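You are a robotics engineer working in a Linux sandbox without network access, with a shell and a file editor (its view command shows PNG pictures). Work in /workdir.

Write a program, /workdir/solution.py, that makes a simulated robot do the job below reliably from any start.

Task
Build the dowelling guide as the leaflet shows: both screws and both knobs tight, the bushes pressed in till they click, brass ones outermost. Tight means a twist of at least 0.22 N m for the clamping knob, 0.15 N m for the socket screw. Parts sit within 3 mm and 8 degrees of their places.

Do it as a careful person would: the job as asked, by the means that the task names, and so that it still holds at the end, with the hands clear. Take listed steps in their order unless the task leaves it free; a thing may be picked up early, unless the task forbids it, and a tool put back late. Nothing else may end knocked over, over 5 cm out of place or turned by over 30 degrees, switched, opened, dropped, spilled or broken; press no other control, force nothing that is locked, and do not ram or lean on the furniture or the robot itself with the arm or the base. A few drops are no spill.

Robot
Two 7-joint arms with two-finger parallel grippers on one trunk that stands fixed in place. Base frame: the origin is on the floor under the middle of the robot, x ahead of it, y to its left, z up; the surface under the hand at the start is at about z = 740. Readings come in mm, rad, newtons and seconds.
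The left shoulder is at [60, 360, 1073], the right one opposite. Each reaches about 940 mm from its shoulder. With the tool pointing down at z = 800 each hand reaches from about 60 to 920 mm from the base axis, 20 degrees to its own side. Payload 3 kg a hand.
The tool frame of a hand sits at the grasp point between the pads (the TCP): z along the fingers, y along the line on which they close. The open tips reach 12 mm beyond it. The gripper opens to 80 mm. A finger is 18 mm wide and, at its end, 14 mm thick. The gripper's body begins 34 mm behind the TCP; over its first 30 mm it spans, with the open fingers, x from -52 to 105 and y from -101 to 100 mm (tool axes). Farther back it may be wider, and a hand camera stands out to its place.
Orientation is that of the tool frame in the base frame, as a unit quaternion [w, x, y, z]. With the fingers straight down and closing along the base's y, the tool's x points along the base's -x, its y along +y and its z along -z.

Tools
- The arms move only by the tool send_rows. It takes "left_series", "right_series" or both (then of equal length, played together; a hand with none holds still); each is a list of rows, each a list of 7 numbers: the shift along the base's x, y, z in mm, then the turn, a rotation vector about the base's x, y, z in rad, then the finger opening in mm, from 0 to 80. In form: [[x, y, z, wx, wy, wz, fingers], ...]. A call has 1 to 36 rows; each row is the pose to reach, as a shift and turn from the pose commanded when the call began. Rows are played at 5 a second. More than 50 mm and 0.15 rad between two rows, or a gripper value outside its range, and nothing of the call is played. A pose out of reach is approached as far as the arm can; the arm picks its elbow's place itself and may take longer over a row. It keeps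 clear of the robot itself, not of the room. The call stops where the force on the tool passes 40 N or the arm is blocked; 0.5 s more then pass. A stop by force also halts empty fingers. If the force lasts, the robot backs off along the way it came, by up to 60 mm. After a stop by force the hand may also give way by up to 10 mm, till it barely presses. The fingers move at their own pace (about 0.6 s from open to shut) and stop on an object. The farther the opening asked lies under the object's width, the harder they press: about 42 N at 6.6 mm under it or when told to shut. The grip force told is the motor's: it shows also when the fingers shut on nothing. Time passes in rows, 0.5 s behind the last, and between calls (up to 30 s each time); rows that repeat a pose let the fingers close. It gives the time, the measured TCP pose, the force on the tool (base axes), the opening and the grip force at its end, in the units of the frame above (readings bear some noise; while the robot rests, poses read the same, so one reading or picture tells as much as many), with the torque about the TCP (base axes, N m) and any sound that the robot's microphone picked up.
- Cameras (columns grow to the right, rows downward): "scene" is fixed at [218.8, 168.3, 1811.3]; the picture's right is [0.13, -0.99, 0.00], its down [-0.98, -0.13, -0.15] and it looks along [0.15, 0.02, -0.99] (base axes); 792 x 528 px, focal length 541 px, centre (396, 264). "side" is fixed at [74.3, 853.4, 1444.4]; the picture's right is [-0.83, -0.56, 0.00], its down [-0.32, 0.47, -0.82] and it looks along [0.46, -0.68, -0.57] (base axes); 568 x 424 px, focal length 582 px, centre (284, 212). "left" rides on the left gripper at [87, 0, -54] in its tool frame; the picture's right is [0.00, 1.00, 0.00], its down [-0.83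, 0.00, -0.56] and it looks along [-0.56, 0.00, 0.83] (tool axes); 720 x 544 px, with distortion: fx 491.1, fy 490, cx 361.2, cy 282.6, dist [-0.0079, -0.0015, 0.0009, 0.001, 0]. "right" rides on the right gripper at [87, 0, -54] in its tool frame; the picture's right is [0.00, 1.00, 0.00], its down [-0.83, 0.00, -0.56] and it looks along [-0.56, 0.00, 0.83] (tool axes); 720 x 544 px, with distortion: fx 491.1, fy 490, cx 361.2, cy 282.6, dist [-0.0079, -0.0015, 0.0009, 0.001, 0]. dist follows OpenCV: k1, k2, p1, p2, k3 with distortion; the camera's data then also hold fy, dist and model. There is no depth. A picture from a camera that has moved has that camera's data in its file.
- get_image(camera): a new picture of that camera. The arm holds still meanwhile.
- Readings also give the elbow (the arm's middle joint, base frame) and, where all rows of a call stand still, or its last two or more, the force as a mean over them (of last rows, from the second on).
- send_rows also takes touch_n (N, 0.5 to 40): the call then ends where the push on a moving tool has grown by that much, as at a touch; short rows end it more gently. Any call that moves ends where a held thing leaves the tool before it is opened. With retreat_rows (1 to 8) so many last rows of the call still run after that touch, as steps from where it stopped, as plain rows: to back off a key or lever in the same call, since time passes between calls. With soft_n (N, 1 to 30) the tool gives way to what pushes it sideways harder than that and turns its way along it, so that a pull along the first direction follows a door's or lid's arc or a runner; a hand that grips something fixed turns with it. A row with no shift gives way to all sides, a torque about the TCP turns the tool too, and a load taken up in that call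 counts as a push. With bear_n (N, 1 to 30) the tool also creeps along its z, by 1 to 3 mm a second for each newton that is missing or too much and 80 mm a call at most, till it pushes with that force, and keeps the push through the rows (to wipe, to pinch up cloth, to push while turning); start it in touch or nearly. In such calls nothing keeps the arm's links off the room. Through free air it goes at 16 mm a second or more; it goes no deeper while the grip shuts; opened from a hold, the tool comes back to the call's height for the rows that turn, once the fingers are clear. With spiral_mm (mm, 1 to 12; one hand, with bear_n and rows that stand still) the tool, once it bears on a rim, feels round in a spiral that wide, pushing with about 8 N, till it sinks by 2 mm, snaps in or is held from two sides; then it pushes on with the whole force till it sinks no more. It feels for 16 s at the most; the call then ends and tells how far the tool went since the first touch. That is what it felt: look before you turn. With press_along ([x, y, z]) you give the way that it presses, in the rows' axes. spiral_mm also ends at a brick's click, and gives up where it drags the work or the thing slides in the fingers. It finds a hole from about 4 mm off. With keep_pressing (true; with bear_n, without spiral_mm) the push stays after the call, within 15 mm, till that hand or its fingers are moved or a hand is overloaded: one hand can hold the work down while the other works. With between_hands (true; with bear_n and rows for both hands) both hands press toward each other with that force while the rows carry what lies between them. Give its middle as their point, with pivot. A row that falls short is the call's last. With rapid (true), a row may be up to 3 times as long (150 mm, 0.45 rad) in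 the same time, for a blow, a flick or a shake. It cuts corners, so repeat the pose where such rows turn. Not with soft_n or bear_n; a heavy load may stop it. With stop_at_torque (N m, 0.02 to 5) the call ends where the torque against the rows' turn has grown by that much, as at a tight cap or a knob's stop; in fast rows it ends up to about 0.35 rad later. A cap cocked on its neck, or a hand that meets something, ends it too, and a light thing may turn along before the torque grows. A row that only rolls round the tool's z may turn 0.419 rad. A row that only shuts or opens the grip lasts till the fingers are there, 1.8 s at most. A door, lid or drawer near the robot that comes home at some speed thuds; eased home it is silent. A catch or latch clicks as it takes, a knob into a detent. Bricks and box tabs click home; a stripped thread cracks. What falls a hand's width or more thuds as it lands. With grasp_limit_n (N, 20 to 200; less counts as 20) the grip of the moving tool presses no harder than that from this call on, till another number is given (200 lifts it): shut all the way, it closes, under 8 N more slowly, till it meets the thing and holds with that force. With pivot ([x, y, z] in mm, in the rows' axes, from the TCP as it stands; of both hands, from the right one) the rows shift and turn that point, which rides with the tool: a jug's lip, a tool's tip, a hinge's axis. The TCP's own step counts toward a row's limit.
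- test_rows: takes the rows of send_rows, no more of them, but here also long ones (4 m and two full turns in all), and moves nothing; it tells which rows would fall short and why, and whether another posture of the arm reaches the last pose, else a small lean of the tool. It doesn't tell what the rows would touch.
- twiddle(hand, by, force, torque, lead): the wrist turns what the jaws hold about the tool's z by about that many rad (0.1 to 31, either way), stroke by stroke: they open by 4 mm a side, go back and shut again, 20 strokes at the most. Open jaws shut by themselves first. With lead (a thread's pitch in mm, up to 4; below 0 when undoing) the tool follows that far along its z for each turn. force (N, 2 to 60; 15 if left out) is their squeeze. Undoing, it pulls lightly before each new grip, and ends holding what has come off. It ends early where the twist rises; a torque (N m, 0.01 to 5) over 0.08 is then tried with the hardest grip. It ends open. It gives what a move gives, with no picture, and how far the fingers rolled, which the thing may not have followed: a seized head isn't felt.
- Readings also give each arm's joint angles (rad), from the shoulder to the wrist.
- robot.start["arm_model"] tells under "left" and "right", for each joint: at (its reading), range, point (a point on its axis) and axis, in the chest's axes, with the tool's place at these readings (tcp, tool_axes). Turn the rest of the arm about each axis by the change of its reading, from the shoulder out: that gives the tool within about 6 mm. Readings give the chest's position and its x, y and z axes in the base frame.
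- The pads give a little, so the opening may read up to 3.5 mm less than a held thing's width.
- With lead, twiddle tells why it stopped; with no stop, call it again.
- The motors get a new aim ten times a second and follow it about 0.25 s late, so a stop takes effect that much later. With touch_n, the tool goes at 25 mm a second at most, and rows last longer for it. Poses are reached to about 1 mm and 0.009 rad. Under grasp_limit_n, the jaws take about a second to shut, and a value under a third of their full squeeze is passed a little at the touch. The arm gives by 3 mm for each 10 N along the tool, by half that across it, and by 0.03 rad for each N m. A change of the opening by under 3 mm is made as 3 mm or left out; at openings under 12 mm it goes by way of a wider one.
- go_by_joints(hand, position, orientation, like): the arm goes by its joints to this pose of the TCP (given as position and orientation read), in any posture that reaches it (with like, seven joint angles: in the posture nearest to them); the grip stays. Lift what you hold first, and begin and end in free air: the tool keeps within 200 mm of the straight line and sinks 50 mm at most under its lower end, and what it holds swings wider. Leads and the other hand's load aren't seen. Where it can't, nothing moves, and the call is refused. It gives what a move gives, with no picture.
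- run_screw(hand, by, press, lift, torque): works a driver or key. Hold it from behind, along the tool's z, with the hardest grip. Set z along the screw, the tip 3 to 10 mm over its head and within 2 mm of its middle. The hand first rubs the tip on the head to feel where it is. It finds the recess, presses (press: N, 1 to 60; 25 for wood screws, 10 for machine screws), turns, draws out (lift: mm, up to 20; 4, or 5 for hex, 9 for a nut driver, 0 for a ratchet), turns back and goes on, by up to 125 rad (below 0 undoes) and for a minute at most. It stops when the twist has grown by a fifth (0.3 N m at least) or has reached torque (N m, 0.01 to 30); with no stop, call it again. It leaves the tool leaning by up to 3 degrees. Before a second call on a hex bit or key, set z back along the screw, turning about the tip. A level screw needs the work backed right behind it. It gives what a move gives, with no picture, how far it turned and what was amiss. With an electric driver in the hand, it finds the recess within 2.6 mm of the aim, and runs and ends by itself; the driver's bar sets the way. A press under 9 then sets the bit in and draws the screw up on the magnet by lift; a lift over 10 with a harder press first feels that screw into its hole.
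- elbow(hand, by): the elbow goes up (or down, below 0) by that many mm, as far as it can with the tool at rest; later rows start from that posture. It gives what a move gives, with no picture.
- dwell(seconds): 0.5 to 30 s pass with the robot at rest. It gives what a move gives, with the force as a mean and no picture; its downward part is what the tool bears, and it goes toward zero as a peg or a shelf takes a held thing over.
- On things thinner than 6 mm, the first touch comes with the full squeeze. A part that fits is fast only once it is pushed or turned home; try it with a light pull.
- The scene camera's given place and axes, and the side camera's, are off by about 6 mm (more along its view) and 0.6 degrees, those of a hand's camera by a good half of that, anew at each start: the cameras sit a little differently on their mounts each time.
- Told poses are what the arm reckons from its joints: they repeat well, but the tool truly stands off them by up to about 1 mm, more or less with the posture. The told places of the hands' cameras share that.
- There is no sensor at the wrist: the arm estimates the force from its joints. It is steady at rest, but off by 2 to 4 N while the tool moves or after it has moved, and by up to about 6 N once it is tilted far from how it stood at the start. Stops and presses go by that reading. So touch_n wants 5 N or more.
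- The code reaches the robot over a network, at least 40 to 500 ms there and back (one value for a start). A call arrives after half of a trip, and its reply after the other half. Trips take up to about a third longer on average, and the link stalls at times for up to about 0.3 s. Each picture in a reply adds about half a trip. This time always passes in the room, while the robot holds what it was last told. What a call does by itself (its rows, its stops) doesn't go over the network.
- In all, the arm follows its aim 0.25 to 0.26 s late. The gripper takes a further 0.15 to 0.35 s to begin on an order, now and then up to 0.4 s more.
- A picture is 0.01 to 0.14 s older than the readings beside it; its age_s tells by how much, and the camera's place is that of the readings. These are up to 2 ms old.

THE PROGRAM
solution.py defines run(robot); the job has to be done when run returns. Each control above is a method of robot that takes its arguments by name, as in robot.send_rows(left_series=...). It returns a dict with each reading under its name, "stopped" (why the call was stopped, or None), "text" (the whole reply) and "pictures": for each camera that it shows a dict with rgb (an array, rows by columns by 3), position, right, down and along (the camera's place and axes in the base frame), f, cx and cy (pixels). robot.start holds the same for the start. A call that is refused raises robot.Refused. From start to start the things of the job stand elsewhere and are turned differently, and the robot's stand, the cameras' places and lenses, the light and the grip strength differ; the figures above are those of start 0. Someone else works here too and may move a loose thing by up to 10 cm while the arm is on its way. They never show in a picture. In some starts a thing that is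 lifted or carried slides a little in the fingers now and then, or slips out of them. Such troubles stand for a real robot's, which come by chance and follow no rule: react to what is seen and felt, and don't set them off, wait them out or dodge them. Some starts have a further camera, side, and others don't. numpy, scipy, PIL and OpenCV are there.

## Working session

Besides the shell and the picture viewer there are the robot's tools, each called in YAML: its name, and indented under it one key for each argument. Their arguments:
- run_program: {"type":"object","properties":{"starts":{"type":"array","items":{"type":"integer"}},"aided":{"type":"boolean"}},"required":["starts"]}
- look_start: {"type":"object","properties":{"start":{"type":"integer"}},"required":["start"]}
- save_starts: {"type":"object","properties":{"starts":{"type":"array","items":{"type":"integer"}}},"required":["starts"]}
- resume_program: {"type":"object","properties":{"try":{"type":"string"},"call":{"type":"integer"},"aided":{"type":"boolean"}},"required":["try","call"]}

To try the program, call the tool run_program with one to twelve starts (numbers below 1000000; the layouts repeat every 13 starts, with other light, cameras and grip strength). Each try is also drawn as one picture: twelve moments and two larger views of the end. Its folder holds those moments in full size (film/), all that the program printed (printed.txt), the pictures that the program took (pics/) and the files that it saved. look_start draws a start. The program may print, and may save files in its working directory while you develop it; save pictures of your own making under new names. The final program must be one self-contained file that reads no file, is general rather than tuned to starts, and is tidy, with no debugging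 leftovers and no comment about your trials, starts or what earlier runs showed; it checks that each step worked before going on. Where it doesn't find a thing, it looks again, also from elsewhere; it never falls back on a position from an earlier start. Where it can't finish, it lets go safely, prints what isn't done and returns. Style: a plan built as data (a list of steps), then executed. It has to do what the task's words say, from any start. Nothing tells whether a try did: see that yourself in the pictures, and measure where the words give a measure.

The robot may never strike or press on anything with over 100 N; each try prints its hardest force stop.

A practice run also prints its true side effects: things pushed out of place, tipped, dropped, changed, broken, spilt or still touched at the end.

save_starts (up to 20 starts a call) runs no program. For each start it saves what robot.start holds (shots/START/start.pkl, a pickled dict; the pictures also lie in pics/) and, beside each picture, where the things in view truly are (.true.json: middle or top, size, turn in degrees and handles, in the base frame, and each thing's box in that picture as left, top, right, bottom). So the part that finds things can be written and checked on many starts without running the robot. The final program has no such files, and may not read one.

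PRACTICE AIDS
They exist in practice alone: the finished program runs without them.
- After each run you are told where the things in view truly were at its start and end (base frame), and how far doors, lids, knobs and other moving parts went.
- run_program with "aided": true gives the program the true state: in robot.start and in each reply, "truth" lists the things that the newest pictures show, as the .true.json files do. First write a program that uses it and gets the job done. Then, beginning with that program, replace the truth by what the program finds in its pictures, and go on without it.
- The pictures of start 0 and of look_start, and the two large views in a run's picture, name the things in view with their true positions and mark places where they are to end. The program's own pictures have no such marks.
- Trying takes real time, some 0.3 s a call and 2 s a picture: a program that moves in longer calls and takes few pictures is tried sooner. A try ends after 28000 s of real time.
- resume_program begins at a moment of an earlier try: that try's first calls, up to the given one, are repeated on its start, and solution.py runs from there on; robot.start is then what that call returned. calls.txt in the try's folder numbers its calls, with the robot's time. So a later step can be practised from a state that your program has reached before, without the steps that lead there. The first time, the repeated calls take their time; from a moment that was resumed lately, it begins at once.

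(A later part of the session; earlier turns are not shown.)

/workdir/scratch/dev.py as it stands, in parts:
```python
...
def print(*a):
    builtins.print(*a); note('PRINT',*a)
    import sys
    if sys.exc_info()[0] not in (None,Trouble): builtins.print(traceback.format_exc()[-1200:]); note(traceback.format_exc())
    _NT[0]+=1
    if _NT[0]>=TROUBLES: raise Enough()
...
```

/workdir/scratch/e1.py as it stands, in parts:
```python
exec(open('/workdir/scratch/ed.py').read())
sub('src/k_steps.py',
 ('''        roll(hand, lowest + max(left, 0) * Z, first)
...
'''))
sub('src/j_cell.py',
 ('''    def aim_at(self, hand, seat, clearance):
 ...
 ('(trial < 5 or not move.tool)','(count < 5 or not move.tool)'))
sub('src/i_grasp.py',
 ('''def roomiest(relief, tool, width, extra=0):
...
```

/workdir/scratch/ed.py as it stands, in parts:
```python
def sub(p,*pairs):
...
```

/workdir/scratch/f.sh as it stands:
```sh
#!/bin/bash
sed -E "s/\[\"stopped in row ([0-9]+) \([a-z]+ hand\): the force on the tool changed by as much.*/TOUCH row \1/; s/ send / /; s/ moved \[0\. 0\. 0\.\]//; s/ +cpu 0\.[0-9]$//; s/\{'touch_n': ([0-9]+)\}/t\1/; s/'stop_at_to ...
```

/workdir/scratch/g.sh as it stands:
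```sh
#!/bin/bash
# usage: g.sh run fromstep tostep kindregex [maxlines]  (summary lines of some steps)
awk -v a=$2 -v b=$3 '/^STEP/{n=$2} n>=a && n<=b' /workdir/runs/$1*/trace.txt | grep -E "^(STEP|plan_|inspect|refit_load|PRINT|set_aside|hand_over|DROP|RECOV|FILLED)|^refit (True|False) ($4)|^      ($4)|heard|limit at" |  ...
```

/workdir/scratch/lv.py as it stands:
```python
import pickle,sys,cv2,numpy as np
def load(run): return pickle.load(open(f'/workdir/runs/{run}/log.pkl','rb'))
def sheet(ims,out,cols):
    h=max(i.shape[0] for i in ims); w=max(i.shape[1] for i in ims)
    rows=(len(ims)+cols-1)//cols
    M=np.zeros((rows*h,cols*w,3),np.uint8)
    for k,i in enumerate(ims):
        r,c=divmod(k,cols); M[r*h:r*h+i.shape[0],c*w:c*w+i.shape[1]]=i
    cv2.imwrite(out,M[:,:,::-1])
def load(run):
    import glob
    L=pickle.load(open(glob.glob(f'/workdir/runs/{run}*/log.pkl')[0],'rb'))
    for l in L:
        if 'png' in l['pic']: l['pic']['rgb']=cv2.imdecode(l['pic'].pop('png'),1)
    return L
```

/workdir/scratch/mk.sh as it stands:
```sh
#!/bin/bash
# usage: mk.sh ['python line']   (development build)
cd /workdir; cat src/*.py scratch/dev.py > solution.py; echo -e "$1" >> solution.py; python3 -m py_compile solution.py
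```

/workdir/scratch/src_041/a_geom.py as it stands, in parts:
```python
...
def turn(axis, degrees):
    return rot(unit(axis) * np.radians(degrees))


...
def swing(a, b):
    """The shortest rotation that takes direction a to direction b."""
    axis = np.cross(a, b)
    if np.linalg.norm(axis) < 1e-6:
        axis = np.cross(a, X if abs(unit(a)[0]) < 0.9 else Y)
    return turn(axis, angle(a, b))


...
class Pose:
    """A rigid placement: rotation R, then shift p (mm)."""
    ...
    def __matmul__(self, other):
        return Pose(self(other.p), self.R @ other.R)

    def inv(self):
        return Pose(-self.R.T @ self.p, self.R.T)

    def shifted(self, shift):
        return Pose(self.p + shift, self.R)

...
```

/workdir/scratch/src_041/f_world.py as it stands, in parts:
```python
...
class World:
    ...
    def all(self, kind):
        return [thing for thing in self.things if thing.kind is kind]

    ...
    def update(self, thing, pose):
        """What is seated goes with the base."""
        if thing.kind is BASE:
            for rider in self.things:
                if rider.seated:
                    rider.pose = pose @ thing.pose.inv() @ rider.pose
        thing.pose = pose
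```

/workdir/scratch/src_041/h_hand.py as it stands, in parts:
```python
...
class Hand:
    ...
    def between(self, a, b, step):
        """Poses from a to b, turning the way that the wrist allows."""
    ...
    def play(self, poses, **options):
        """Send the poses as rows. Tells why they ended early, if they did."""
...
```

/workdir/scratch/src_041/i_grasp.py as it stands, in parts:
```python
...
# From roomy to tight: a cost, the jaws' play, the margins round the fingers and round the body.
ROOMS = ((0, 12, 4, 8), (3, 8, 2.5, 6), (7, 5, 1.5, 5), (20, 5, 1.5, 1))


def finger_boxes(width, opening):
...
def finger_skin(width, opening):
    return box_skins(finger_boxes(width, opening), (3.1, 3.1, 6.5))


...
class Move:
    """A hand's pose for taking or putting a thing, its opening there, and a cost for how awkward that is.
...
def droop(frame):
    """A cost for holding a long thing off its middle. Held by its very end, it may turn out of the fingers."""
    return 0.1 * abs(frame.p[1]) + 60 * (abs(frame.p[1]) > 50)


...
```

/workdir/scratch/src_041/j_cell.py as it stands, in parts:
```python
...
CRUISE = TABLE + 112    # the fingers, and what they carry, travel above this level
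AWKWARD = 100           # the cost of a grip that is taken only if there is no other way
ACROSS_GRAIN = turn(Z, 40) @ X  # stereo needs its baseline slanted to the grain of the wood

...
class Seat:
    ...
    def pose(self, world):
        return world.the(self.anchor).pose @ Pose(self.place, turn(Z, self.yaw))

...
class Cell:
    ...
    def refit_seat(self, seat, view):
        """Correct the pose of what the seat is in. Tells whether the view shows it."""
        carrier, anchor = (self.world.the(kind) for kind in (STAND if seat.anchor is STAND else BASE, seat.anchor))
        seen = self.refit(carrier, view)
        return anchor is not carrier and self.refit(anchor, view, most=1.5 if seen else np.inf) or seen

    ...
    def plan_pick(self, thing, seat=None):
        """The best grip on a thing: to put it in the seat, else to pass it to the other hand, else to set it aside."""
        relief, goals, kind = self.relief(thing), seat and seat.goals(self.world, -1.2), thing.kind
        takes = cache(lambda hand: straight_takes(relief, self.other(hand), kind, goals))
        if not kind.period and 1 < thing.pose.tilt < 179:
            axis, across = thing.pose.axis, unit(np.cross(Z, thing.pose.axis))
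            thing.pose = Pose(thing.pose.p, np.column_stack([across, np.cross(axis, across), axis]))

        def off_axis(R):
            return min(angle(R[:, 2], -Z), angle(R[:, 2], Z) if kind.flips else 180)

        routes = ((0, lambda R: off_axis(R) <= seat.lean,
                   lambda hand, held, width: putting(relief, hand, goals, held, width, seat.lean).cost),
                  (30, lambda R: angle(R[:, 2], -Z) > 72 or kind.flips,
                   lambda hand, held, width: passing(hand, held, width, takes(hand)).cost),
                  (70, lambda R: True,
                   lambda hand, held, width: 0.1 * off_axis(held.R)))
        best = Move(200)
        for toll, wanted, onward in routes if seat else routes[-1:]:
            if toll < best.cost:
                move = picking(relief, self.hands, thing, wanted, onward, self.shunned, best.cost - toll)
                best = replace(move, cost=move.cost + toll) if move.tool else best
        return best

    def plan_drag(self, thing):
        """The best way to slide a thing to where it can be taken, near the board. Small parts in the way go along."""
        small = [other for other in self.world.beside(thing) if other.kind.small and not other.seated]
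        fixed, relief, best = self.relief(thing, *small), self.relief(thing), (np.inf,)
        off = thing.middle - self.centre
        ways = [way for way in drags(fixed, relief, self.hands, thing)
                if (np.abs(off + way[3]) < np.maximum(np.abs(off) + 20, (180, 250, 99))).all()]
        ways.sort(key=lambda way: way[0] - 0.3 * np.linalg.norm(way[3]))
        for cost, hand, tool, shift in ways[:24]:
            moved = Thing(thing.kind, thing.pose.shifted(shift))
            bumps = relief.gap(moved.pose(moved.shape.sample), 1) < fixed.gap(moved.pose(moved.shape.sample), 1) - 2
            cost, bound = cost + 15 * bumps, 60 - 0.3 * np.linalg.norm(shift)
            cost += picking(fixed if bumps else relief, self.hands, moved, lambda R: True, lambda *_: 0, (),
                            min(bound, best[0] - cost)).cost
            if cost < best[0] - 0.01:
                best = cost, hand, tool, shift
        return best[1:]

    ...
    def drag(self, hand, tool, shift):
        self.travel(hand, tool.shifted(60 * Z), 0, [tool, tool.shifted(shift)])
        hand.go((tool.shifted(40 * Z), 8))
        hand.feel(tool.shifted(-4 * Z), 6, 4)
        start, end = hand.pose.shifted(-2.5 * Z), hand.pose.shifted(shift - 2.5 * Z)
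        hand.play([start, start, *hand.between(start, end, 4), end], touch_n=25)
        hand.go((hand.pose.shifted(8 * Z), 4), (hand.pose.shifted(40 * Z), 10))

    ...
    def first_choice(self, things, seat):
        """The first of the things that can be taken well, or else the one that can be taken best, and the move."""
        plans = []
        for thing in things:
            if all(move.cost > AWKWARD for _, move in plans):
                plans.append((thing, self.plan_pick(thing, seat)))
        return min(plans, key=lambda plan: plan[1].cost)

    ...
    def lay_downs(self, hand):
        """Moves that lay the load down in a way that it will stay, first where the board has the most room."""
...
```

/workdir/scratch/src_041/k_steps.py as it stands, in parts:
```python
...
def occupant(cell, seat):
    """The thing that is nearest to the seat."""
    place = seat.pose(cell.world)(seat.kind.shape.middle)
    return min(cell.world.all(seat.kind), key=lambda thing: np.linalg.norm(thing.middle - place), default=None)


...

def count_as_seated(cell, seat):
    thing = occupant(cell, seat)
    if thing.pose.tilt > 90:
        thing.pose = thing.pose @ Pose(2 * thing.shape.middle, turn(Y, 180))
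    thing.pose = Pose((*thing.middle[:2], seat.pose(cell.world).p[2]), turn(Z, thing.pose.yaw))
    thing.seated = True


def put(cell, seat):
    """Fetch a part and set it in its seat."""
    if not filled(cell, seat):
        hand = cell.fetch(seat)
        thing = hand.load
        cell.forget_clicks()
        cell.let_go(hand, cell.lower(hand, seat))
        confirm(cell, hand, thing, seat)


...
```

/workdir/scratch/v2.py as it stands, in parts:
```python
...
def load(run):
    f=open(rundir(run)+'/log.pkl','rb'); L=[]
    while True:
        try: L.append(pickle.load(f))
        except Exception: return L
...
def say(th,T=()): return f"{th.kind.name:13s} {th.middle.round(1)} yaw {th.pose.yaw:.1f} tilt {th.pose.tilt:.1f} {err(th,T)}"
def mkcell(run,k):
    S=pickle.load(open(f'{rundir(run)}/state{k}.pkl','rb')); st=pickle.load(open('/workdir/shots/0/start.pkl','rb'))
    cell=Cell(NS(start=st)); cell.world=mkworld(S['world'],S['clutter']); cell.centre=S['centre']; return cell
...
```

```bash
cd /workdir; cat > scratch/e2.py <<'EOF'
exec(open('/workdir/scratch/ed.py').read())
sub('src/f_world.py',
 (('''        """What is seated goes with the base."""''',''),'''        """The base and what is seated on it move as one."""
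        if thing.kind is BASE or thing.seated:
            for other in self.things:
                if other is not thing and (other.kind is BASE or other.seated):
                    other.pose = pose @ thing.pose.inv() @ other.pose
        thing.pose = pose
'''))
sub('src/k_steps.py',
 (('def count_as_seated(','def put('),'''def count_as_seated(cell, seat):
    """From now on the part is taken to be just at its place."""
    thing, place = occupant(cell, seat), seat.pose(cell.world)
    thing.pose, thing.seated = Pose(place.p, turn(Z, thing.pose.yaw)) if seat.thread else place, True


'''))
sub('src/j_cell.py',
 ('''AWKWARD = 100           # the cost of a grip that is taken only if there is no other way
''',''),
 ('most=1.5 if seen','most=1 if seen'),
 ('best = Move(200)','best = Move(2 * AWKWARD)'),
 ('if all(move.cost > AWKWARD for _, move in plans):','if all(move.cost > AWKWARD / 2 for _, move in plans):'),
 ('cost + 15 * bumps','cost + 40 * bumps'),
 ('''        start, end = hand.pose.shifted(-2.5 * Z), hand.pose.shifted(shift - 2.5 * Z)
        hand.play([start, start, *hand.between(start, end, 4), end], touch_n=25)
''','''        hand.play([hand.pose.shifted(-2.5 * Z)] * 2)
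        end = hand.pose.shifted(shift)
        hand.play([*hand.between(hand.pose, end, 4), end], touch_n=11)
'''))
sub('src/i_grasp.py',
 ('''ROOMS = ((0, 12, 4, 8), (3, 8, 2.5, 6), (7, 5, 1.5, 5), (20, 5, 1.5, 1))
''','''ROOMS = ((0, 12, 4, 8), (3, 8, 2.5, 6), (7, 5, 1.5, 5), (20, 5, 1.5, 1))
AWKWARD = 125   # the cost of a grip that is taken only if there is no other way
'''),
 ('+ 60 * (abs(frame.p[1]) > 50)','+ AWKWARD * (abs(frame.p[1]) > 50)'))
EOF
python3 scratch/e2.py; grep -n "AWKWARD\|droop" src/*.py | cut -c1-170; grep -n "seated" src/g_find.py | cut -c1-170; tail -8 src/f_world.py; sed -n 95,193p src/g_find.py
```

```text
src/i_grasp.py:11:AWKWARD = 125   # the cost of a grip that is taken only if there is no other way
src/i_grasp.py:118:def droop(frame):
src/i_grasp.py:120:    return 0.1 * abs(frame.p[1]) + AWKWARD * (abs(frame.p[1]) > 50)
src/i_grasp.py:139:                cost = 0.15 * lean + 0.35 * abs(skew) + droop(frame) + 6 * failures ** 2
src/i_grasp.py:219:                    takes += [Move(cost + droop(frame), hand, None, frame @ tool, width + 10, width)
src/j_cell.py:291:        best = Move(2 * AWKWARD)
src/j_cell.py:348:            if all(move.cost > AWKWARD / 2 for _, move in plans):
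src/j_cell.py:358:            tricky = thing in doubted or thing.pose.tilt > 0.5 or move.cost > AWKWARD or self.shunned
src/j_cell.py:363:            elif move.cost > AWKWARD and (count < 5 or not move.tool) and (plan := self.plan_drag(thing)):
127:            if not thing.seated and not self.shows(thing):

    def update(self, thing, pose):
        """The base and what is seated on it move as one."""
        if thing.kind is BASE or thing.seated:
            for other in self.things:
                if other is not thing and (other.kind is BASE or other.seated):
                    other.pose = pose @ thing.pose.inv() @ other.pose
        thing.pose = pose
    """Where a map (cells of 2 mm) shows a patch of this size: how clearly, the cell, and the patch's yaw."""
    border = 4 + 0.1 * width
    ticks = np.arange(-int(np.hypot(width, length) / 4 + border), int(np.hypot(width, length) / 4 + border) + 1) * 2.0
    yaws, responses = np.arange(0, 180, max(4, 400 // length) if length > width else 180), []
    for yaw in yaws:
        x, y = np.moveaxis(np.abs(lattice(ticks, ticks) @ turn(Z, yaw)[:2, :2]), -1, 0)
        outside = np.maximum(x - width / 2, y - length / 2) if length > width else np.hypot(x, y) - width / 2
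        core, ring = outside <= 0, (outside > 2) * (outside <= 2 + border) * np.where(x < width / 2, length / width, 1)
        responses.append(cv2.filter2D(share.astype(np.float32), -1, core / core.sum() - ring / ring.sum()))
    best, found = np.max(responses, 0) * weight, []
    while len(found) < most and best.max() > 0.08:
        cell = np.unravel_index(best.argmax(), best.shape)
        found.append((best[cell], cell, yaws[np.argmax([response[cell] for response in responses])]))
        cv2.circle(best, cell[::-1], int(4 + length / 5), 0, -1)
    return found


class Survey:
    """Brings the world up to date from pairs of views that cover the work place."""

    def __init__(self, world, centre, pairs):
        self.world, self.centre, self.views = world, centre, [view for pair in pairs for view in pair]
        self.plan = Relief.ground_plan(2)
        clouds = [stereo(*pair) for pair in pairs]
        self.scan, points = consensus(clouds), np.vstack(clouds)
        self.sheets = leaning_sheets(points[np.abs(Relief(self.scan).at(points, 0) - points[:, 2]) < 12])

    def run(self):
        """Keep what is still there, and search for the rest. Tells the doubtful finds, likeliest first."""
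        world = self.world
        world.clutter = self.sheets
        for thing in list(world.things):
            if not thing.seated and not self.shows(thing):
                world.lose(thing)
        for kind in world.missing():
            self.find(kind, False)
        doubts = [doubt for kind in world.missing() for doubt in self.find(kind, True)]
        self.mark_clutter()
        return [Thing(kind, pose) for _, kind, pose in sorted(doubts, key=lambda doubt: -doubt[0])]

    def shows(self, thing):
        """Whether a thing is where it was, or as good as."""
        kind, views, others = self.world.looks(thing.kind), facing(self.views, thing.middle), self.world.beside(thing)
        if not views or merit(kind, thing.pose, views, others) > SURE:
            return bool(views)
        worth, pose = settle(kind, thing.pose, views, self.world.ground(), others)
        if worth > (SURE if kind.grips else LIKELY):
            self.world.update(thing, pose)
        return thing.pose is pose

    def mark_clutter(self):
        """Clutter is what the scan shows beyond the known things and the fringes that stereo gives them."""
        self.world.clutter = self.sheets
        known = self.world.relief().heights
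        blobs = ndimage.label(self.scan > cv2.dilate(known, disc(6)) + 9)[0]
        real = np.unique(blobs[self.scan > cv2.dilate(known, disc(24)) + 9])
        self.world.clutter = np.maximum(self.sheets, self.scan * np.isin(blobs, real))

    def painted(self, paint, surface, where):
        """For these cells of the surface: the share of the views that show the colour there."""
        points, total, count = np.dstack([self.plan, surface])[where], np.zeros(where.sum()), np.full(where.sum(), 0.3)
        for view in self.views:
            seen = np.flatnonzero(view.sees(points))
            for part in np.array_split(seen, 1 + len(seen) // 30000) if len(seen) else ():
                total[part] += paint.match(view.tints(points[part]))
            count[seen] += 1
        share = np.zeros(where.shape)
        share[where] = total / count
        return share

    def hints(self, kind, spot, ground, thorough):
        """Places and yaws where the thing may be: patches of its colour, and bumps that nothing explains."""
        floor, tops = ground.at(self.plan), self.world.relief().at(self.plan, 3)
        off = np.abs(self.plan - self.centre[:2])
        near = (off < (340, 420)).all(-1) & (self.sheets[::2, ::2] <= TABLE)
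        weight = near * (tops < floor + 8) * np.where((off < (240, 280)).all(-1), 1, 0.6)
        bumps = np.clip((self.scan[::2, ::2] - tops - 3) / 10, 0, 1)
        share = self.painted(kind.paint, floor + spot.height, near)
        found = peaks(share * (bumps if spot.bump else 1), weight, spot.width, spot.length, kind.count + 3)
        if thorough and kind.small:
            found[1:1] = peaks(bumps * (0.3 + share), weight, 1.3 * kind.shape.radius, 1.3 * kind.shape.radius, 3)
        places = [(self.centre, 0)] * (kind is BOARD)
        for _, cell, yaw in found:
            if all(np.linalg.norm(self.plan[cell] - place[:2]) > 7 for place, _ in places):
                places.append((np.r_[self.plan[cell], floor[cell] + spot.height], yaw))
        return places

    def find(self, kind, thorough):
        """Add the things of a kind that are clearly seen. Tells the doubtful finds with their merits."""
        world, ground, looks, doubts = self.world, self.world.ground(), self.world.looks(kind), []
        for place, yaw in (hint for spot in looks.spots for hint in self.hints(looks, spot, ground, thorough)):
            worth, pose = search(looks, place, yaw, thorough, self.views, ground, world.beside())
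            if worth > SURE and world.vacant(kind, pose):
                world.add(kind, pose)
            elif worth > DOUBTFUL:
                doubts.append((worth, kind, pose))
            if kind not in world.missing():
                return []
        return doubts
```

```bash
cd /workdir; cat src/*.py > scratch/clean.py; python3 scratch/lint.py; scratch/mk.sh 'LIMIT=7000; TROUBLES=12'; rm -rf scratch/src_042; cp -r src scratch/src_042
```

```text
unused arg meeting _barred
undefined set()
2215 lines; Counter()
```

run_program:
  starts: [166,162,150,151,152,154,155,159]
  aided: true

```text
start 166: the program ran to its end; ended at 3427 s after 1754 calls; force stops 0; side effects: dowel bush1 is still touched; picture: runs/042_start166/film.png
truly, at the start (base frame, mm): 
truly, at the end (base frame, mm): dowelling guide base middle [531.0, 16.0, 788.0], turned -91.0 degrees; aluminium stop bar middle [559.0, 15.0, 784.0], turned 90.0 degrees; blue guide plate middle [511.0, 16.0, 805.0], turned -90.0 degrees; spacer block middle [511.0, 102.0, 789.0], turned -1.0 degrees; wide washer middle [511.0, 102.0, 811.0], turned 170.0 degrees; spacer block middle [510.0, -70.0, 789.0], turned -89.0 degrees; wide washer middle [510.0, -70.0, 811.0], turned -165.0 degrees; clamping knob middle [511.0, 102.0, 825.0], turned 93.0 degrees; socket screw middle [558.0, -31.0, 785.0], turned 95.0 degrees; clamping knob middle [510.0, -70.0, 825.0], turned -28.0 degrees; socket screw middle [559.0, 61.0, 785.0], turned -177.0 degrees; brass bush middle [511.0, 70.0, 863.0], turned -24.0 degrees; steel bush middle [373.0, -118.0, 762.0], turned 153.0 degrees; steel bush middle [418.0, -120.0, 762.0], turned -154.0 degrees; brass bush middle [689.0, 43.0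, 749.0], turned -50.0 degrees; parts board middle [491.0, 15.0, 747.0], turned -90.0 degrees
lay the stop bar in the recess: the stop bar does not keep still
lay the stop bar in the recess: the stop bar slipped out of the right hand
set a socket screw in the bar: the fingers shut to 7.1 mm on the socket screw
set a socket screw in the bar: the fingers shut to 7.1 mm on the socket screw
set a socket screw in the bar: the fingers met something on their way to the socket screw
set a knob on its stud: the knob is no longer where it was
press a brass bush in: the left hand did not get to its place: it stays off its aim
press a brass bush in: the right hand did not get to its place: it stays off its aim
press a brass bush in: the right hand did not get to its place: it stays off its aim
press a brass bush in: the right hand did not get to its place: it stays off its aim
press a brass bush in: the right hand did not get to its place: it stays off its aim
press a brass bush in: the right hand did not get to its place: it stays off its aim
last step 18 calls 1754 sim 3426.7 real 4608 cpu 705

start 162: the program ran to its end; ended at 1689 s after 894 calls; force stops 4, the hardest at 45 N; side effects: none; picture: runs/042_start162/film.png
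truly, at the start (base frame, mm): dowelling guide base middle [531.0, -35.0, 788.0], turned -90.0 degrees; aluminium stop bar middle [625.0, -35.0, 761.0], turned -90.0 degrees; blue guide plate middle [432.0, -35.0, 757.0], turned -90.0 degrees; spacer block middle [308.0, 103.0, 754.0], turned -94.0 degrees; wide washer middle [542.0, 150.0, 767.0], turned -90.0 degrees; spacer block middle [425.0, -209.0, 763.0], turned 33.0 degrees; wide washer middle [598.0, 150.0, 767.0], turned -90.0 degrees; clamping knob middle [315.0, 183.0, 756.0], turned 82.0 degrees; socket screw middle [540.0, -191.0, 757.0], turned 179.0 degrees; clamping knob middle [312.0, -114.0, 756.0], turned -88.0 degrees; socket screw middle [618.0, -146.0, 757.0], turned 92.0 degrees; brass bush middle [375.0, 170.0, 762.0], turned 78.0 degrees; steel bush middle [339.0, -2.0, 762.0], turned 79.0 degrees; steel bush middle [356.0, -43.0, 762.0], turned -90.0 degrees; brass bush middle [500.0, -172.0, 762.0], turned -55.0 degrees; t-handle hex key middle [632.0, -225.0, 810.0], turned -90.0 degrees
truly, at the end (base frame, mm): dowelling guide base middle [533.0, -32.0, 788.0], turned -90.0 degrees; aluminium stop bar middle [561.0, -33.0, 784.0], turned -90.0 degrees; blue guide plate middle [513.0, -32.0, 805.0], turned -91.0 degrees; spacer block middle [514.0, 53.0, 789.0], turned -179.0 degrees; wide washer middle [513.0, 54.0, 811.0], turned -157.0 degrees; spacer block middle [512.0, -118.0, 789.0], turned 91.0 degrees; wide washer middle [512.0, -118.0, 811.0], turned -145.0 degrees; clamping knob middle [514.0, 54.0, 825.0], turned 92.0 degrees; socket screw middle [561.0, -79.0, 785.0], turned 58.0 degrees; clamping knob middle [512.0, -118.0, 825.0], turned -88.0 degrees; socket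 screw middle [561.0, 13.0, 785.0], turned -98.0 degrees; brass bush middle [513.0, -86.0, 810.0], turned 53.0 degrees; steel bush middle [513.0, -50.0, 810.0], turned 109.0 degrees; steel bush middle [513.0, -14.0, 810.0], turned -37.0 degrees; brass bush middle [514.0, 22.0, 810.0], turned 22.0 degrees; cork rubbing block middle [422.0, 373.0, 758.0], turned -82.0 degrees
The dowelling guide is built.
last step 23 calls 894 sim 1688.6 real 3007 cpu 233

start 150: the program ran to its end; ended at 2075 s after 1212 calls; force stops 0; side effects: none; picture: runs/042_start150/film.png
truly, at the start (base frame, mm): dowelling guide base middle [531.0, 65.0, 788.0], turned -90.0 degrees; aluminium stop bar middle [625.0, 65.0, 761.0], turned -90.0 degrees; blue guide plate middle [432.0, 65.0, 757.0], turned -90.0 degrees; spacer block middle [350.0, 266.0, 763.0], turned 83.0 degrees; wide washer middle [542.0, 250.0, 767.0], turned -90.0 degrees; spacer block middle [365.0, -3.0, 763.0], turned 12.0 degrees; wide washer middle [598.0, 250.0, 767.0], turned -90.0 degrees; clamping knob middle [409.0, 287.0, 765.0], turned -46.0 degrees; socket screw middle [604.0, -47.0, 757.0], turned 45.0 degrees; clamping knob middle [438.0, -84.0, 765.0], turned 44.0 degrees; socket screw middle [671.0, 62.0, 746.0], turned -77.0 degrees; brass bush middle [419.0, -170.0, 762.0], turned 133.0 degrees; steel bush middle [501.0, 205.0, 762.0], turned -67.0 degrees; steel bush middle [330.0, 95.0, 762.0], turned 5.0 degrees; brass bush middle [427.0, 198.0, 762.0], turned -94.0 degrees; t-handle hex key middle [632.0, -125.0, 810.0], turned -90.0 degrees
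truly, at the end (base frame, mm): dowelling guide base middle [529.0, 61.0, 788.0], turned -91.0 degrees; aluminium stop bar middle [557.0, 61.0, 784.0], turned -91.0 degrees; blue guide plate middle [509.0, 61.0, 805.0], turned -91.0 degrees; spacer block middle [510.0, 147.0, 789.0], turned 89.0 degrees; wide washer middle [510.0, 148.0, 811.0], turned 129.0 degrees; spacer block middle [507.0, -24.0, 789.0], turned -1.0 degrees; wide washer middle [508.0, -25.0, 811.0], turned 67.0 degrees; clamping knob middle [510.0, 148.0, 825.0], turned -88.0 degrees; socket screw middle [556.0, 15.0, 785.0], turned -143.0 degrees; clamping knob middle [508.0, -24.0, 825.0], turned 24.0 degrees; socket screw middle [558.0, 107.0, 785.0], turned -84.0 degrees; brass bush middle [420.0, -170.0, 762.0], turned 133.0 degrees; steel bush middle [502.0, 205.0, 762.0], turned -67.0 degrees; steel bush middle [331.0, 95.0, 762.0], turned 5.0 degrees; brass bush middle [412.0, 114.0, 762.0], turned 42.0 degrees; cork rubbing block middle [422.0, 473.0, 758.0], turned -82.0 degrees
lay the stop bar in the recess: the stop bar does not sit in its place
put a washer on its stud: the left hand did not get to its place: it stays off its aim
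put a washer on its stud: the washer slipped out of the right hand
press a brass bush in: the right hand did not get to its place: it stays off its aim
press a brass bush in: the brass bush slipped out of the right hand
press a brass bush in: the right hand did not get to its place: it stays off its aim
press a brass bush in: the right hand did not get to its place: it stays off its aim
press a brass bush in: the right hand did not get to its place: it stays off its aim
press a brass bush in: the right hand did not get to its place: it stays off its aim
press a brass bush in: the right hand did not get to its place: it stays off its aim
press a brass bush in: the right hand did not get to its place: it stays off its aim
Not done: press a brass bush in; press a steel bush in; press a steel bush in; press a brass bush in; take the hands away
last step 20 calls 1212 sim 2074.8 real 3349 cpu 265

start 151: the program ran to its end; ended at 3996 s after 1787 calls; force stops 3, the hardest at 44 N; side effects: none; picture: runs/042_start151/film.png
truly, at the start (base frame, mm): dowelling guide base middle [581.0, -85.0, 788.0], turned -90.0 degrees; aluminium stop bar middle [700.0, -84.0, 761.0], turned -96.0 degrees; blue guide plate middle [482.0, -85.0, 757.0], turned -90.0 degrees; spacer block middle [507.0, 56.0, 763.0], turned 14.0 degrees; wide washer middle [592.0, 100.0, 767.0], turned -90.0 degrees; spacer block middle [410.0, -176.0, 763.0], turned -175.0 degrees; wide washer middle [648.0, 100.0, 767.0], turned -90.0 degrees; clamping knob middle [530.0, 117.0, 765.0], turned -89.0 degrees; socket screw middle [651.0, 47.0, 757.0], turned 24.0 degrees; clamping knob middle [411.0, -45.0, 765.0], turned -76.0 degrees; socket screw middle [452.0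, -293.0, 757.0], turned 98.0 degrees; brass bush middle [428.0, 123.0, 762.0], turned -27.0 degrees; steel bush middle [655.0, -63.0, 762.0], turned -103.0 degrees; steel bush middle [384.0, -302.0, 762.0], turned 133.0 degrees; brass bush middle [361.0, -145.0, 753.0], turned -83.0 degrees; t-handle hex key middle [682.0, -275.0, 810.0], turned -90.0 degrees
truly, at the end (base frame, mm): dowelling guide base middle [586.0, -81.0, 788.0], turned -91.0 degrees; aluminium stop bar middle [614.0, -81.0, 784.0], turned -91.0 degrees; blue guide plate middle [566.0, -81.0, 805.0], turned -91.0 degrees; spacer block middle [567.0, 6.0, 789.0], turned 0.0 degrees; wide washer middle [567.0, 5.0, 811.0], turned 170.0 degrees; spacer block middle [565.0, -166.0, 789.0], turned 180.0 degrees; wide washer middle [565.0, -167.0, 811.0], turned -180.0 degrees; clamping knob middle [567.0, 5.0, 825.0], turned -179.0 degrees; socket screw middle [615.0, -35.0, 785.0], turned -111.0 degrees; clamping knob middle [565.0, -167.0, 825.0], turned -88.0 degrees; socket screw middle [613.0, -127.0, 785.0], turned -82.0 degrees; brass bush middle [567.0, -27.0, 810.0], turned -24.0 degrees; steel bush middle [566.0, -63.0, 810.0], turned 5.0 degrees; steel bush middle [566.0, -99.0, 810.0], turned -173.0 degrees; brass bush middle [479.0, -196.0, 762.0], turned 21.0 degrees; caddy middle [542.0, -451.0, 755.0], turned -90.0 degrees
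press a brass bush in: the guide plate is no longer where it was
press a brass bush in: not to be found: base
press a brass bush in: not to be found: base
press a brass bush in: not to be found: base
press a brass bush in: not to be found: base
press a brass bush in: not to be found: base
press a brass bush in: not to be found: base
press a brass bush in: not to be found: base
Not done: press a brass bush in; take the hands away
last step 23 calls 1787 sim 3995.4 real 5663 cpu 1394

start 152: the program ran to its end; ended at 3262 s after 1736 calls; force stops 2, the hardest at 46 N; side effects: none; picture: runs/042_start152/film.png
truly, at the start (base frame, mm): dowelling guide base middle [581.0, -35.0, 788.0], turned -90.0 degrees; aluminium stop bar middle [675.0, -35.0, 761.0], turned -90.0 degrees; blue guide plate middle [482.0, -35.0, 757.0], turned -90.0 degrees; spacer block middle [418.0, 78.0, 763.0], turned 122.0 degrees; wide washer middle [592.0, 150.0, 767.0], turned -90.0 degrees; spacer block middle [409.0, -234.0, 763.0], turned -174.0 degrees; wide washer middle [648.0, 150.0, 767.0], turned -90.0 degrees; clamping knob middle [519.0, 116.0, 765.0], turned -163.0 degrees; socket screw middle [594.0, -271.0, 757.0], turned -124.0 degrees; clamping knob middle [411.0, -8.0, 765.0], turned -41.0 degrees; socket screw middle [481.0, -243.0, 757.0], turned 33.0 degrees; brass bush middle [697.0, 63.0, 762.0], turned -21.0 degrees; steel bush middle [647.0, 101.0, 762.0], turned 150.0 degrees; steel bush middle [436.0, -169.0, 762.0], turned -126.0 degrees; brass bush middle [763.0, -90.0, 750.0], turned 158.0 degrees; t-handle hex key middle [682.0, -225.0, 810.0], turned -90.0 degrees
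truly, at the end (base frame, mm): dowelling guide base middle [582.0, -37.0, 788.0], turned -90.0 degrees; aluminium stop bar middle [610.0, -37.0, 784.0], turned -90.0 degrees; blue guide plate middle [562.0, -37.0, 805.0], turned -90.0 degrees; spacer block middle [562.0, 49.0, 789.0], turned 91.0 degrees; wide washer middle [562.0, 49.0, 811.0], turned -173.0 degrees; spacer block middle [562.0, -123.0, 789.0], turned -88.0 degrees; wide washer middle [562.0, -123.0, 811.0], turned -151.0 degrees; clamping knob middle [562.0, 49.0, 825.0], turned 146.0 degrees; socket screw middle [610.0, 9.0, 785.0], turned 25.0 degrees; clamping knob middle [562.0, -123.0, 825.0], turned -32.0 degrees; socket screw middle [610.0, -83.0, 785.0], turned -171.0 degrees; brass bush middle [561.0, 17.0, 810.0], turned -32.0 degrees; steel bush middle [562.0, -19.0, 810.0], turned 173.0 degrees; steel bush middle [562.0, -55.0, 811.0], turned -95.0 degrees; brass bush middle [763.0, -90.0, 750.0], turned 158.0 degrees; cork rubbing block middle [472.0, 373.0, 758.0], turned -82.0 degrees
put a spacer on its stud: the spacer slipped out of the left hand
press a steel bush in: the steel bush does not sit in its place
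press a steel bush in: not to be found: base
press a steel bush in: not to be found: base
press a steel bush in: not to be found: base
press a steel bush in: not to be found: base
press a steel bush in: not to be found: base
press a steel bush in: not to be found: base
press a steel bush in: not to be found: base
Not done: press a steel bush in; press a brass bush in; take the hands away
last step 23 calls 1736 sim 3262.1 real 4490 cpu 765

start 154: the program ran to its end; ended at 1383 s after 831 calls; force stops 0; side effects: none; picture: runs/042_start154/film.png
truly, at the start (base frame, mm): dowelling guide base middle [481.0, 65.0, 788.0], turned -90.0 degrees; aluminium stop bar middle [590.0, 47.0, 761.0], turned 70.0 degrees; blue guide plate middle [382.0, 65.0, 757.0], turned -90.0 degrees; spacer block middle [252.0, 50.0, 754.0], turned -141.0 degrees; wide washer middle [492.0, 250.0, 767.0], turned -90.0 degrees; spacer block middle [261.0, -65.0, 758.0], turned -62.0 degrees; wide washer middle [548.0, 250.0, 767.0], turned -90.0 degrees; clamping knob middle [346.0, 297.0, 765.0], turned 134.0 degrees; socket screw middle [565.0, -55.0, 757.0], turned -51.0 degrees; clamping knob middle [305.0, -157.0, 765.0], turned -31.0 degrees; socket screw middle [250.0, -125.0, 747.0], turned 148.0 degrees; brass bush middle [569.0, 207.0, 762.0], turned 21.0 degrees; steel bush middle [513.0, 202.0, 762.0], turned 28.0 degrees; steel bush middle [383.0, -115.0, 762.0], turned -98.0 degrees; brass bush middle [262.0, 327.0, 749.0], turned 7.0 degrees; t-handle hex key middle [582.0, -125.0, 810.0], turned -90.0 degrees
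truly, at the end (base frame, mm): dowelling guide base middle [484.0, 72.0, 788.0], turned -96.0 degrees; aluminium stop bar middle [512.0, 69.0, 784.0], turned 84.0 degrees; blue guide plate middle [382.0, 65.0, 757.0], turned -90.0 degrees; spacer block middle [252.0, 50.0, 754.0], turned -141.0 degrees; wide washer middle [492.0, 250.0, 767.0], turned -90.0 degrees; spacer block middle [261.0, -65.0, 758.0], turned -63.0 degrees; wide washer middle [548.0, 250.0, 767.0], turned -90.0 degrees; clamping knob middle [346.0, 297.0, 765.0], turned 134.0 degrees; socket screw middle [517.0, 115.0, 785.0], turned -110.0 degrees; clamping knob middle [305.0, -157.0, 765.0], turned -31.0 degrees; socket screw middle [507.0, 23.0, 785.0], turned -33.0 degrees; brass bush middle [569.0, 207.0, 762.0], turned 21.0 degrees; steel bush middle [513.0, 202.0, 762.0], turned 28.0 degrees; steel bush middle [383.0, -115.0, 762.0], turned -98.0 degrees; brass bush middle [262.0, 327.0, 749.0], turned 7.0 degrees; cork rubbing block middle [372.0, 473.0, 758.0], turned -82.0 degrees
tighten a socket screw: the socket screw is not to be seen in its place
tighten a socket screw: the right hand did not get to its place: it stays off its aim
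tighten a socket screw: the right hand did not get to its place: it stays off its aim
tighten a socket screw: the right hand did not get to its place: it stays off its aim
tighten a socket screw: the right hand did not get to its place: it stays off its aim
tighten a socket screw: the right hand did not get to its place: it stays off its aim
tighten a socket screw: the right hand did not get to its place: it stays off its aim
tighten a socket screw: the right hand did not get to its place: it stays off its aim
tighten a socket screw: the right hand did not get to its place: it stays off its aim
Not done: tighten a socket screw; put the hex key back in its stand; put a spacer on its stud; put a spacer on its stud; put the guide plate on the studs; put a washer on its stud; put a washer on its stud; set a knob on its stud; tighten a knob; set a knob on its stud; tighten a knob; press a brass bush in; press a steel bush in; press a steel bush in; press a brass bush in; take the hands away
last step 9 calls 831 sim 1382.9 real 2031 cpu 234

start 155: the program ran to its end; ended at 1129 s after 701 calls; force stops 0; side effects: none; picture: runs/042_start155/film.png
truly, at the start (base frame, mm): dowelling guide base middle [581.0, -85.0, 788.0], turned -90.0 degrees; aluminium stop bar middle [675.0, -85.0, 761.0], turned -90.0 degrees; blue guide plate middle [482.0, -85.0, 757.0], turned -90.0 degrees; spacer block middle [384.0, 49.0, 763.0], turned 113.0 degrees; wide washer middle [592.0, 100.0, 767.0], turned -90.0 degrees; spacer block middle [408.0, -279.0, 763.0], turned -110.0 degrees; wide washer middle [648.0, 100.0, 767.0], turned -90.0 degrees; clamping knob middle [475.0, 157.0, 765.0], turned -124.0 degrees; socket screw middle [370.0,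 -161.0, 753.0], turned 165.0 degrees; clamping knob middle [492.0, -303.0, 765.0], turned -86.0 degrees; socket screw middle [436.0, -141.0, 757.0], turned -131.0 degrees; brass bush middle [392.0, -88.0, 762.0], turned 0.0 degrees; steel bush middle [674.0, -183.0, 762.0], turned -124.0 degrees; steel bush middle [356.0, -281.0, 753.0], turned -103.0 degrees; brass bush middle [430.0, 30.0, 762.0], turned -21.0 degrees; washer rest middle [620.0, 100.0, 759.0], turned 0.0 degrees
truly, at the end (base frame, mm): dowelling guide base middle [585.0, -85.0, 788.0], turned -90.0 degrees; aluminium stop bar middle [613.0, -85.0, 784.0], turned -91.0 degrees; blue guide plate middle [482.0, -85.0, 757.0], turned -90.0 degrees; spacer block middle [501.0, 85.0, 763.0], turned 90.0 degrees; wide washer middle [592.0, 100.0, 767.0], turned -90.0 degrees; spacer block middle [408.0, -279.0, 763.0], turned -110.0 degrees; wide washer middle [648.0, 100.0, 767.0], turned -90.0 degrees; clamping knob middle [475.0, 157.0, 765.0], turned -124.0 degrees; socket screw middle [612.0, -131.0, 785.0], turned 25.0 degrees; clamping knob middle [492.0, -303.0, 765.0], turned -86.0 degrees; socket screw middle [613.0, -39.0, 785.0], turned -79.0 degrees; brass bush middle [392.0, -88.0, 762.0], turned 0.0 degrees; steel bush middle [674.0, -183.0, 762.0], turned -124.0 degrees; steel bush middle [356.0, -281.0, 753.0], turned -103.0 degrees; brass bush middle [430.0, 30.0, 762.0], turned -21.0 degrees; caddy middle [542.0, -451.0, 755.0], turned -90.0 degrees
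put a spacer on its stud: the right hand did not get to its place: it stays off its aim
put a spacer on its stud: the right hand did not get to its place: it stays off its aim
put a spacer on its stud: the right hand did not get to its place: it stays off its aim
put a spacer on its stud: the spacer does not sit in the fingers as it should
put a spacer on its stud: the left hand did not get to its place: it stays off its aim
put a spacer on its stud: the left hand did not get to its place: it stays off its aim
put a spacer on its stud: the left hand did not get to its place: it stays off its aim
put a spacer on its stud: the left hand did not get to its place: it stays off its aim
Not done: put a spacer on its stud; put a spacer on its stud; put the guide plate on the studs; put a washer on its stud; put a washer on its stud; set a knob on its stud; tighten a knob; set a knob on its stud; tighten a knob; press a brass bush in; press a steel bush in; press a steel bush in; press a brass bush in; take the hands away
last step 11 calls 701 sim 1129.3 real 1763 cpu 120

start 159: the program ran to its end; ended at 1163 s after 614 calls; force stops 0; side effects: dowel knob2 is still touched; picture: runs/042_start159/film.png
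truly, at the start (base frame, mm): dowelling guide base middle [481.0, 115.0, 788.0], turned -90.0 degrees; aluminium stop bar middle [575.0, 115.0, 761.0], turned -90.0 degrees; blue guide plate middle [382.0, 115.0, 757.0], turned -90.0 degrees; spacer block middle [269.0, 324.0, 761.0], turned 65.0 degrees; wide washer middle [492.0, 300.0, 767.0], turned -90.0 degrees; spacer block middle [310.0, -50.0, 763.0], turned -85.0 degrees; wide washer middle [548.0, 300.0, 767.0], turned -90.0 degrees; clamping knob middle [365.0, 260.0, 765.0], turned 93.0 degrees; socket screw middle [643.0, 145.0, 745.0], turned 52.0 degrees; clamping knob middle [646.0, -1.0, 755.0], turned -103.0 degrees; socket screw middle [262.0, 143.0, 748.0], turned -55.0 degrees; brass bush middle [581.0, 230.0, 762.0], turned -57.0 degrees; steel bush middle [265.0, -58.0, 753.0], turned 126.0 degrees; steel bush middle [239.0, 10.0, 750.0], turned 15.0 degrees; brass bush middle [263.0, 184.0, 753.0], turned -29.0 degrees; dark filler stick middle [366.0, 407.0, 765.0], turned 90.0 degrees
truly, at the end (base frame, mm): dowelling guide base middle [482.0, 115.0, 788.0], turned -92.0 degrees; aluminium stop bar middle [510.0, 115.0, 784.0], turned -92.0 degrees; blue guide plate middle [462.0, 116.0, 805.0], turned -92.0 degrees; spacer block middle [464.0, 202.0, 789.0], turned -2.0 degrees; wide washer middle [465.0, 202.0, 811.0], turned -143.0 degrees; spacer block middle [459.0, 30.0, 789.0], turned -1.0 degrees; wide washer middle [459.0, 31.0, 811.0], turned -179.0 degrees; clamping knob middle [464.0, 202.0, 825.0], turned 83.0 degrees; socket screw middle [511.0, 161.0, 785.0], turned -172.0 degrees; clamping knob middle [647.0, -1.0, 805.0], turned -103.0 degrees; socket screw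 middle [509.0, 69.0, 785.0], turned 128.0 degrees; brass bush middle [582.0, 229.0, 762.0], turned -57.0 degrees; steel bush middle [265.0, -58.0, 753.0], turned 126.0 degrees; steel bush middle [239.0, 10.0, 750.0], turned 15.0 degrees; brass bush middle [263.0, 184.0, 753.0], turned -29.0 degrees; t-handle hex key middle [582.0, -79.0, 810.0], turned -90.0 degrees
set a knob on its stud: there is no room to lay the knob down
set a knob on its stud: there is no room to lay the knob down
set a knob on its stud: there is no room to lay the knob down
set a knob on its stud: there is no room to lay the knob down
set a knob on its stud: there is no room to lay the knob down
set a knob on its stud: there is no room to lay the knob down
set a knob on its stud: there is no room to lay the knob down
set a knob on its stud: there is no room to lay the knob down
put down what the hands hold: there is no room to lay the knob down
put down what the hands hold: there is no room to lay the knob down
put down what the hands hold: there is no room to lay the knob down
put down what the hands hold: there is no room to lay the knob down
last step 17 calls 614 sim 1163.0 real 2067 cpu 216
```

```bash
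cd /workdir; cat > scratch/z5.py <<'EOF'
exec(open('/workdir/scratch/v2.py').read())
for run in sys.argv[1:]:
    L=load(run); out=[]
    for l in L[::max(1,len(L)//12)]:
        b=[R for n,p,R,s,h in l['world'] if n=='base']
        al=[np.abs(R@R.T-np.eye(3)).max() for n,p,R,s,h in l['world']]
        if b: out.append('%.0e/%.0e'%(np.abs(b[0]@b[0].T-np.eye(3)).max(),max(al)))
    print(run,*out)
EOF
timeout 500 python3 scratch/z5.py 042_start154 042_start155 042_start150 042_start162 042_start159 042_start152 041_start143 041_start146; scratch/g.sh 042_start159 16 17 knob 30
```

```text
042_start154 7e-16/1e-15 4e-12/5e-12 9e-07/7e-06 2e-02/2e-02 2e-02/2e-02 2e-02/2e-02 2e-02/2e-02 2e-02/2e-02 2e-02/2e-02 2e-02/2e-02
042_start155 9e-16/1e-15 7e-12/9e-12 2e-03/3e-03 2e-03/3e-03 2e-03/3e-03 2e-03/3e-03 2e-03/3e-03 2e-03/3e-03 2e-03/3e-03 2e-03/3e-03 2e-03/3e-03
042_start150 6e-16/7e-16 4e-12/5e-12 3e-04/3e-03 3e-04/9e-03 3e-04/9e-03 3e-04/2e-02 3e-04/2e-02 3e-04/2e-02 3e-04/2e-02 3e-04/2e-02 3e-04/2e-02
042_start162 2e-16/1e-15 2e-15/2e-15 2e-12/3e-12 2e-12/3e-12 2e-12/3e-12 1e-04/1e-04 6e-04/5e-03 6e-04/2e-02 6e-04/3e-02 2e-01/2e-01 5e-01/6e-01
042_start159 3e-16/9e-16 8e-16/9e-16 8e-13/8e-13 5e-12/6e-12 3e-08/5e-08 1e-03/2e-03 1e-03/9e-03 1e-03/2e-02 1e-03/4e-02 1e-03/5e-02
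042_start152 9e-13/1e-12 7e-05/7e-04 7e-01/1e+00
041_start143 4e-16/1e-15 4e-16/4e-15 4e-16/5e-15 4e-16/1e-14 4e-16/1e-14 1e-15/1e-14 3e-15/3e-14 3e-15/8e-14 3e-15/1e-13 3e-15/2e-13
041_start146 2e-16/1e-15 1e-15/8e-15 1e-15/8e-15 2e-15/4e-14 2e-15/6e-14 2e-15/1e-13 2e-15/1e-13 2e-15/1e-13 2e-15/1e-13 2e-15/1e-13 2e-15/2e-13
STEP 16 set a knob on its stud call 592 t 1121.0 real 2008
plan_pick cost 93.2 right p[651.3  -3.7 764.9] lean 10 yaw 6 held[-4.1  0.  22.7] psi 52 w 37.6 o 50.6  cpu 1.3
inspect True knob [646.2  -1.6 755.4] yaw 29.4 tilt 51.1 err[ 0.2 -0.6  0.4] yaw -103.0 tilt 52 moved [-0.2 -0.1 -0.6] [0.46, 0.4, 0.38, 0.87, 0.87, 0.87] cpu 9.0
plan_pick cost 90.3 right p[644.1  -4.8 767.6] lean 8 yaw 7 held[-10.9   0.   19.8] psi 45 w 37.6 o 57.6  cpu 1.1
refit True knob [646.5  -1.4 755.4] yaw 29.6 tilt 50.8 err[ 0.5 -0.4  0.4] yaw -103.0 tilt 52 moved [0.3 0.2 0. ] [1.0]
refit_load knob [647.3  -1.3 806. ] yaw 20.2 tilt 45.6 err[ 0.3 -0.3  1. ] yaw -103.0 tilt 48 grasp [-2.8  1.3 13.7] rot 43.1  [0.47, 0.81, 0.33, 0.4, 0.19]
plan_put NONE
set_aside RAISED []
PRINT set a knob on its stud: there is no room to lay the knob down
set_aside RAISED []
PRINT set a knob on its stud: there is no room to lay the knob down
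set_aside RAISED []
PRINT set a knob on its stud: there is no room to lay the knob down
set_aside RAISED []
PRINT set a knob on its stud: there is no room to lay the knob down
set_aside RAISED []
PRINT set a knob on its stud: there is no room to lay the knob down
set_aside RAISED []
PRINT set a knob on its stud: there is no room to lay the knob down
set_aside RAISED []
PRINT set a knob on its stud: there is no room to lay the knob down
set_aside RAISED []
PRINT set a knob on its stud: there is no room to lay the knob down
STEP 17 put down what the hands hold call 614 t 1163.0 real 2061
set_aside RAISED []
PRINT put down what the hands hold: there is no room to lay the knob down
set_aside RAISED []
PRINT put down what the hands hold: there is no room to lay the knob down
set_aside RAISED []
PRINT put down what the hands hold: there is no room to lay the knob down
```

```bash
cd /workdir; cat > scratch/e3.py <<'EOF'
exec(open('/workdir/scratch/ed.py').read())
sub('src/a_geom.py',
 ('''        return Pose(self(other.p), self.R @ other.R)
''','''        R = self.R @ other.R
        return Pose(self(other.p), 1.5 * R - 0.5 * R @ R.T @ R)     # keeps rounding errors from growing
'''))
EOF
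python3 scratch/e3.py; cat > scratch/z6.py <<'EOF'
exec(open('/workdir/scratch/v2.py').read())
S=pickle.load(open('/workdir/runs/042_start159/state17.pkl','rb')); cell=mkcell('042_start159',17); w=cell.world
good=mkcell('041_start146',16).world
for t in w.things: print(say(t), t.seated, '%.0e'%np.abs(t.pose.R@t.pose.R.T-np.eye(3)).max())
hand=cell.hands[1]; hand.load=next(t for t,d in zip(w.things,S['world']) if d[4]); hand.grasp=Pose(*S['hands'][1][5]); hand.load_width=S['hands'][1][4]; hand.readings['right_grip_width']=hand.load_width
print(hand.grasp.p,hand.grasp.axis,hand.load_width)
for name in ('as was','sound riders'):
    t=time.time(); m=list(islice(cell.lay_downs(hand),2)); print(name,[(x.tool.p,180-x.tool.tilt) for x in m],time.time()-t)
    w.things=[t for t in w.things if not t.seated and t.kind is not BASE]+[t for t in good.things if t.seated or t.kind is BASE]
hanging=Pose(R=DOWN@hand.grasp.R); print(hanging.tilt)
rest = swing(hanging.axis, Z) @ hanging.R
pose=Pose((400,0,755),rest); tool=pose@hand.grasp.inv()
print('lean',180-tool.tilt,'lowest body',tool(BODY_SKIN)[:,2].min(),'fingers',tool(finger_skin(38,50))[:,2].min())
EOF
timeout 500 python3 scratch/z6.py
```

```text
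work board    [440.5 114.8 746. ] yaw -180.0 tilt 0.0  False 2e-16
base          [483. 115. 788.] yaw -1.5 tilt 0.0  False 1e-03
stand         [514.5 -75.8 763. ] yaw -90.7 tilt 0.0  False 9e-16
washer rest   [520.4 299.8 759. ] yaw -90.1 tilt 0.0  False 2e-16
guide plate   [462.7 115.6 804.2] yaw -1.5 tilt 0.1  True 3e-02
stop bar      [511.7 114.3 783.2] yaw -1.5 tilt 0.1  True 5e-02
hex key       [583.2 -79.2 810. ] yaw -0.6 tilt 0.0  False 1e-15
knob          [464.9 201.5 824.3] yaw 22.6 tilt 0.0  True 3e-03
brass bush    [581.3 229.7 761.9] yaw 0.3 tilt 0.0  False 2e-16
brass bush    [263.2 184.4 751.3] yaw -0.7 tilt 2.3  False 2e-16
washer        [465.  201.3 810.4] yaw -1.5 tilt 0.1  True 2e-02
washer        [460.6  29.7 810.6] yaw -1.5 tilt 0.0  True 1e-02
steel bush    [265.6 -58.2 752.9] yaw -1.3 tilt 0.0  False 2e-16
socket screw  [512.8 159.9 783.8] yaw -110.6 tilt 0.1  True 5e-02
socket screw  [510.4  68.7 784. ] yaw 159.1 tilt 0.1  True 5e-02
spacer        [464.8 201.  788.2] yaw -1.5 tilt 0.1  True 4e-02
spacer        [460.5  30.  788.2] yaw -1.5 tilt 0.1  True 4e-02
knob          [647.3  -1.3 806. ] yaw 20.2 tilt 45.6  False 7e-16
steel bush    [239.7  10.5 749.9] yaw 24.3 tilt 180.0  False 4e-16
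[ 6.04  2.49 23.23] [-0.68 -0.09 -0.73] 37.7
as was [] 1.14158034324646
sound riders [] 1.1368050575256348
43.13751087823227
lean 43.13751087823226 lowest body 732.8087975422396 fingers 757.7777418863615
```

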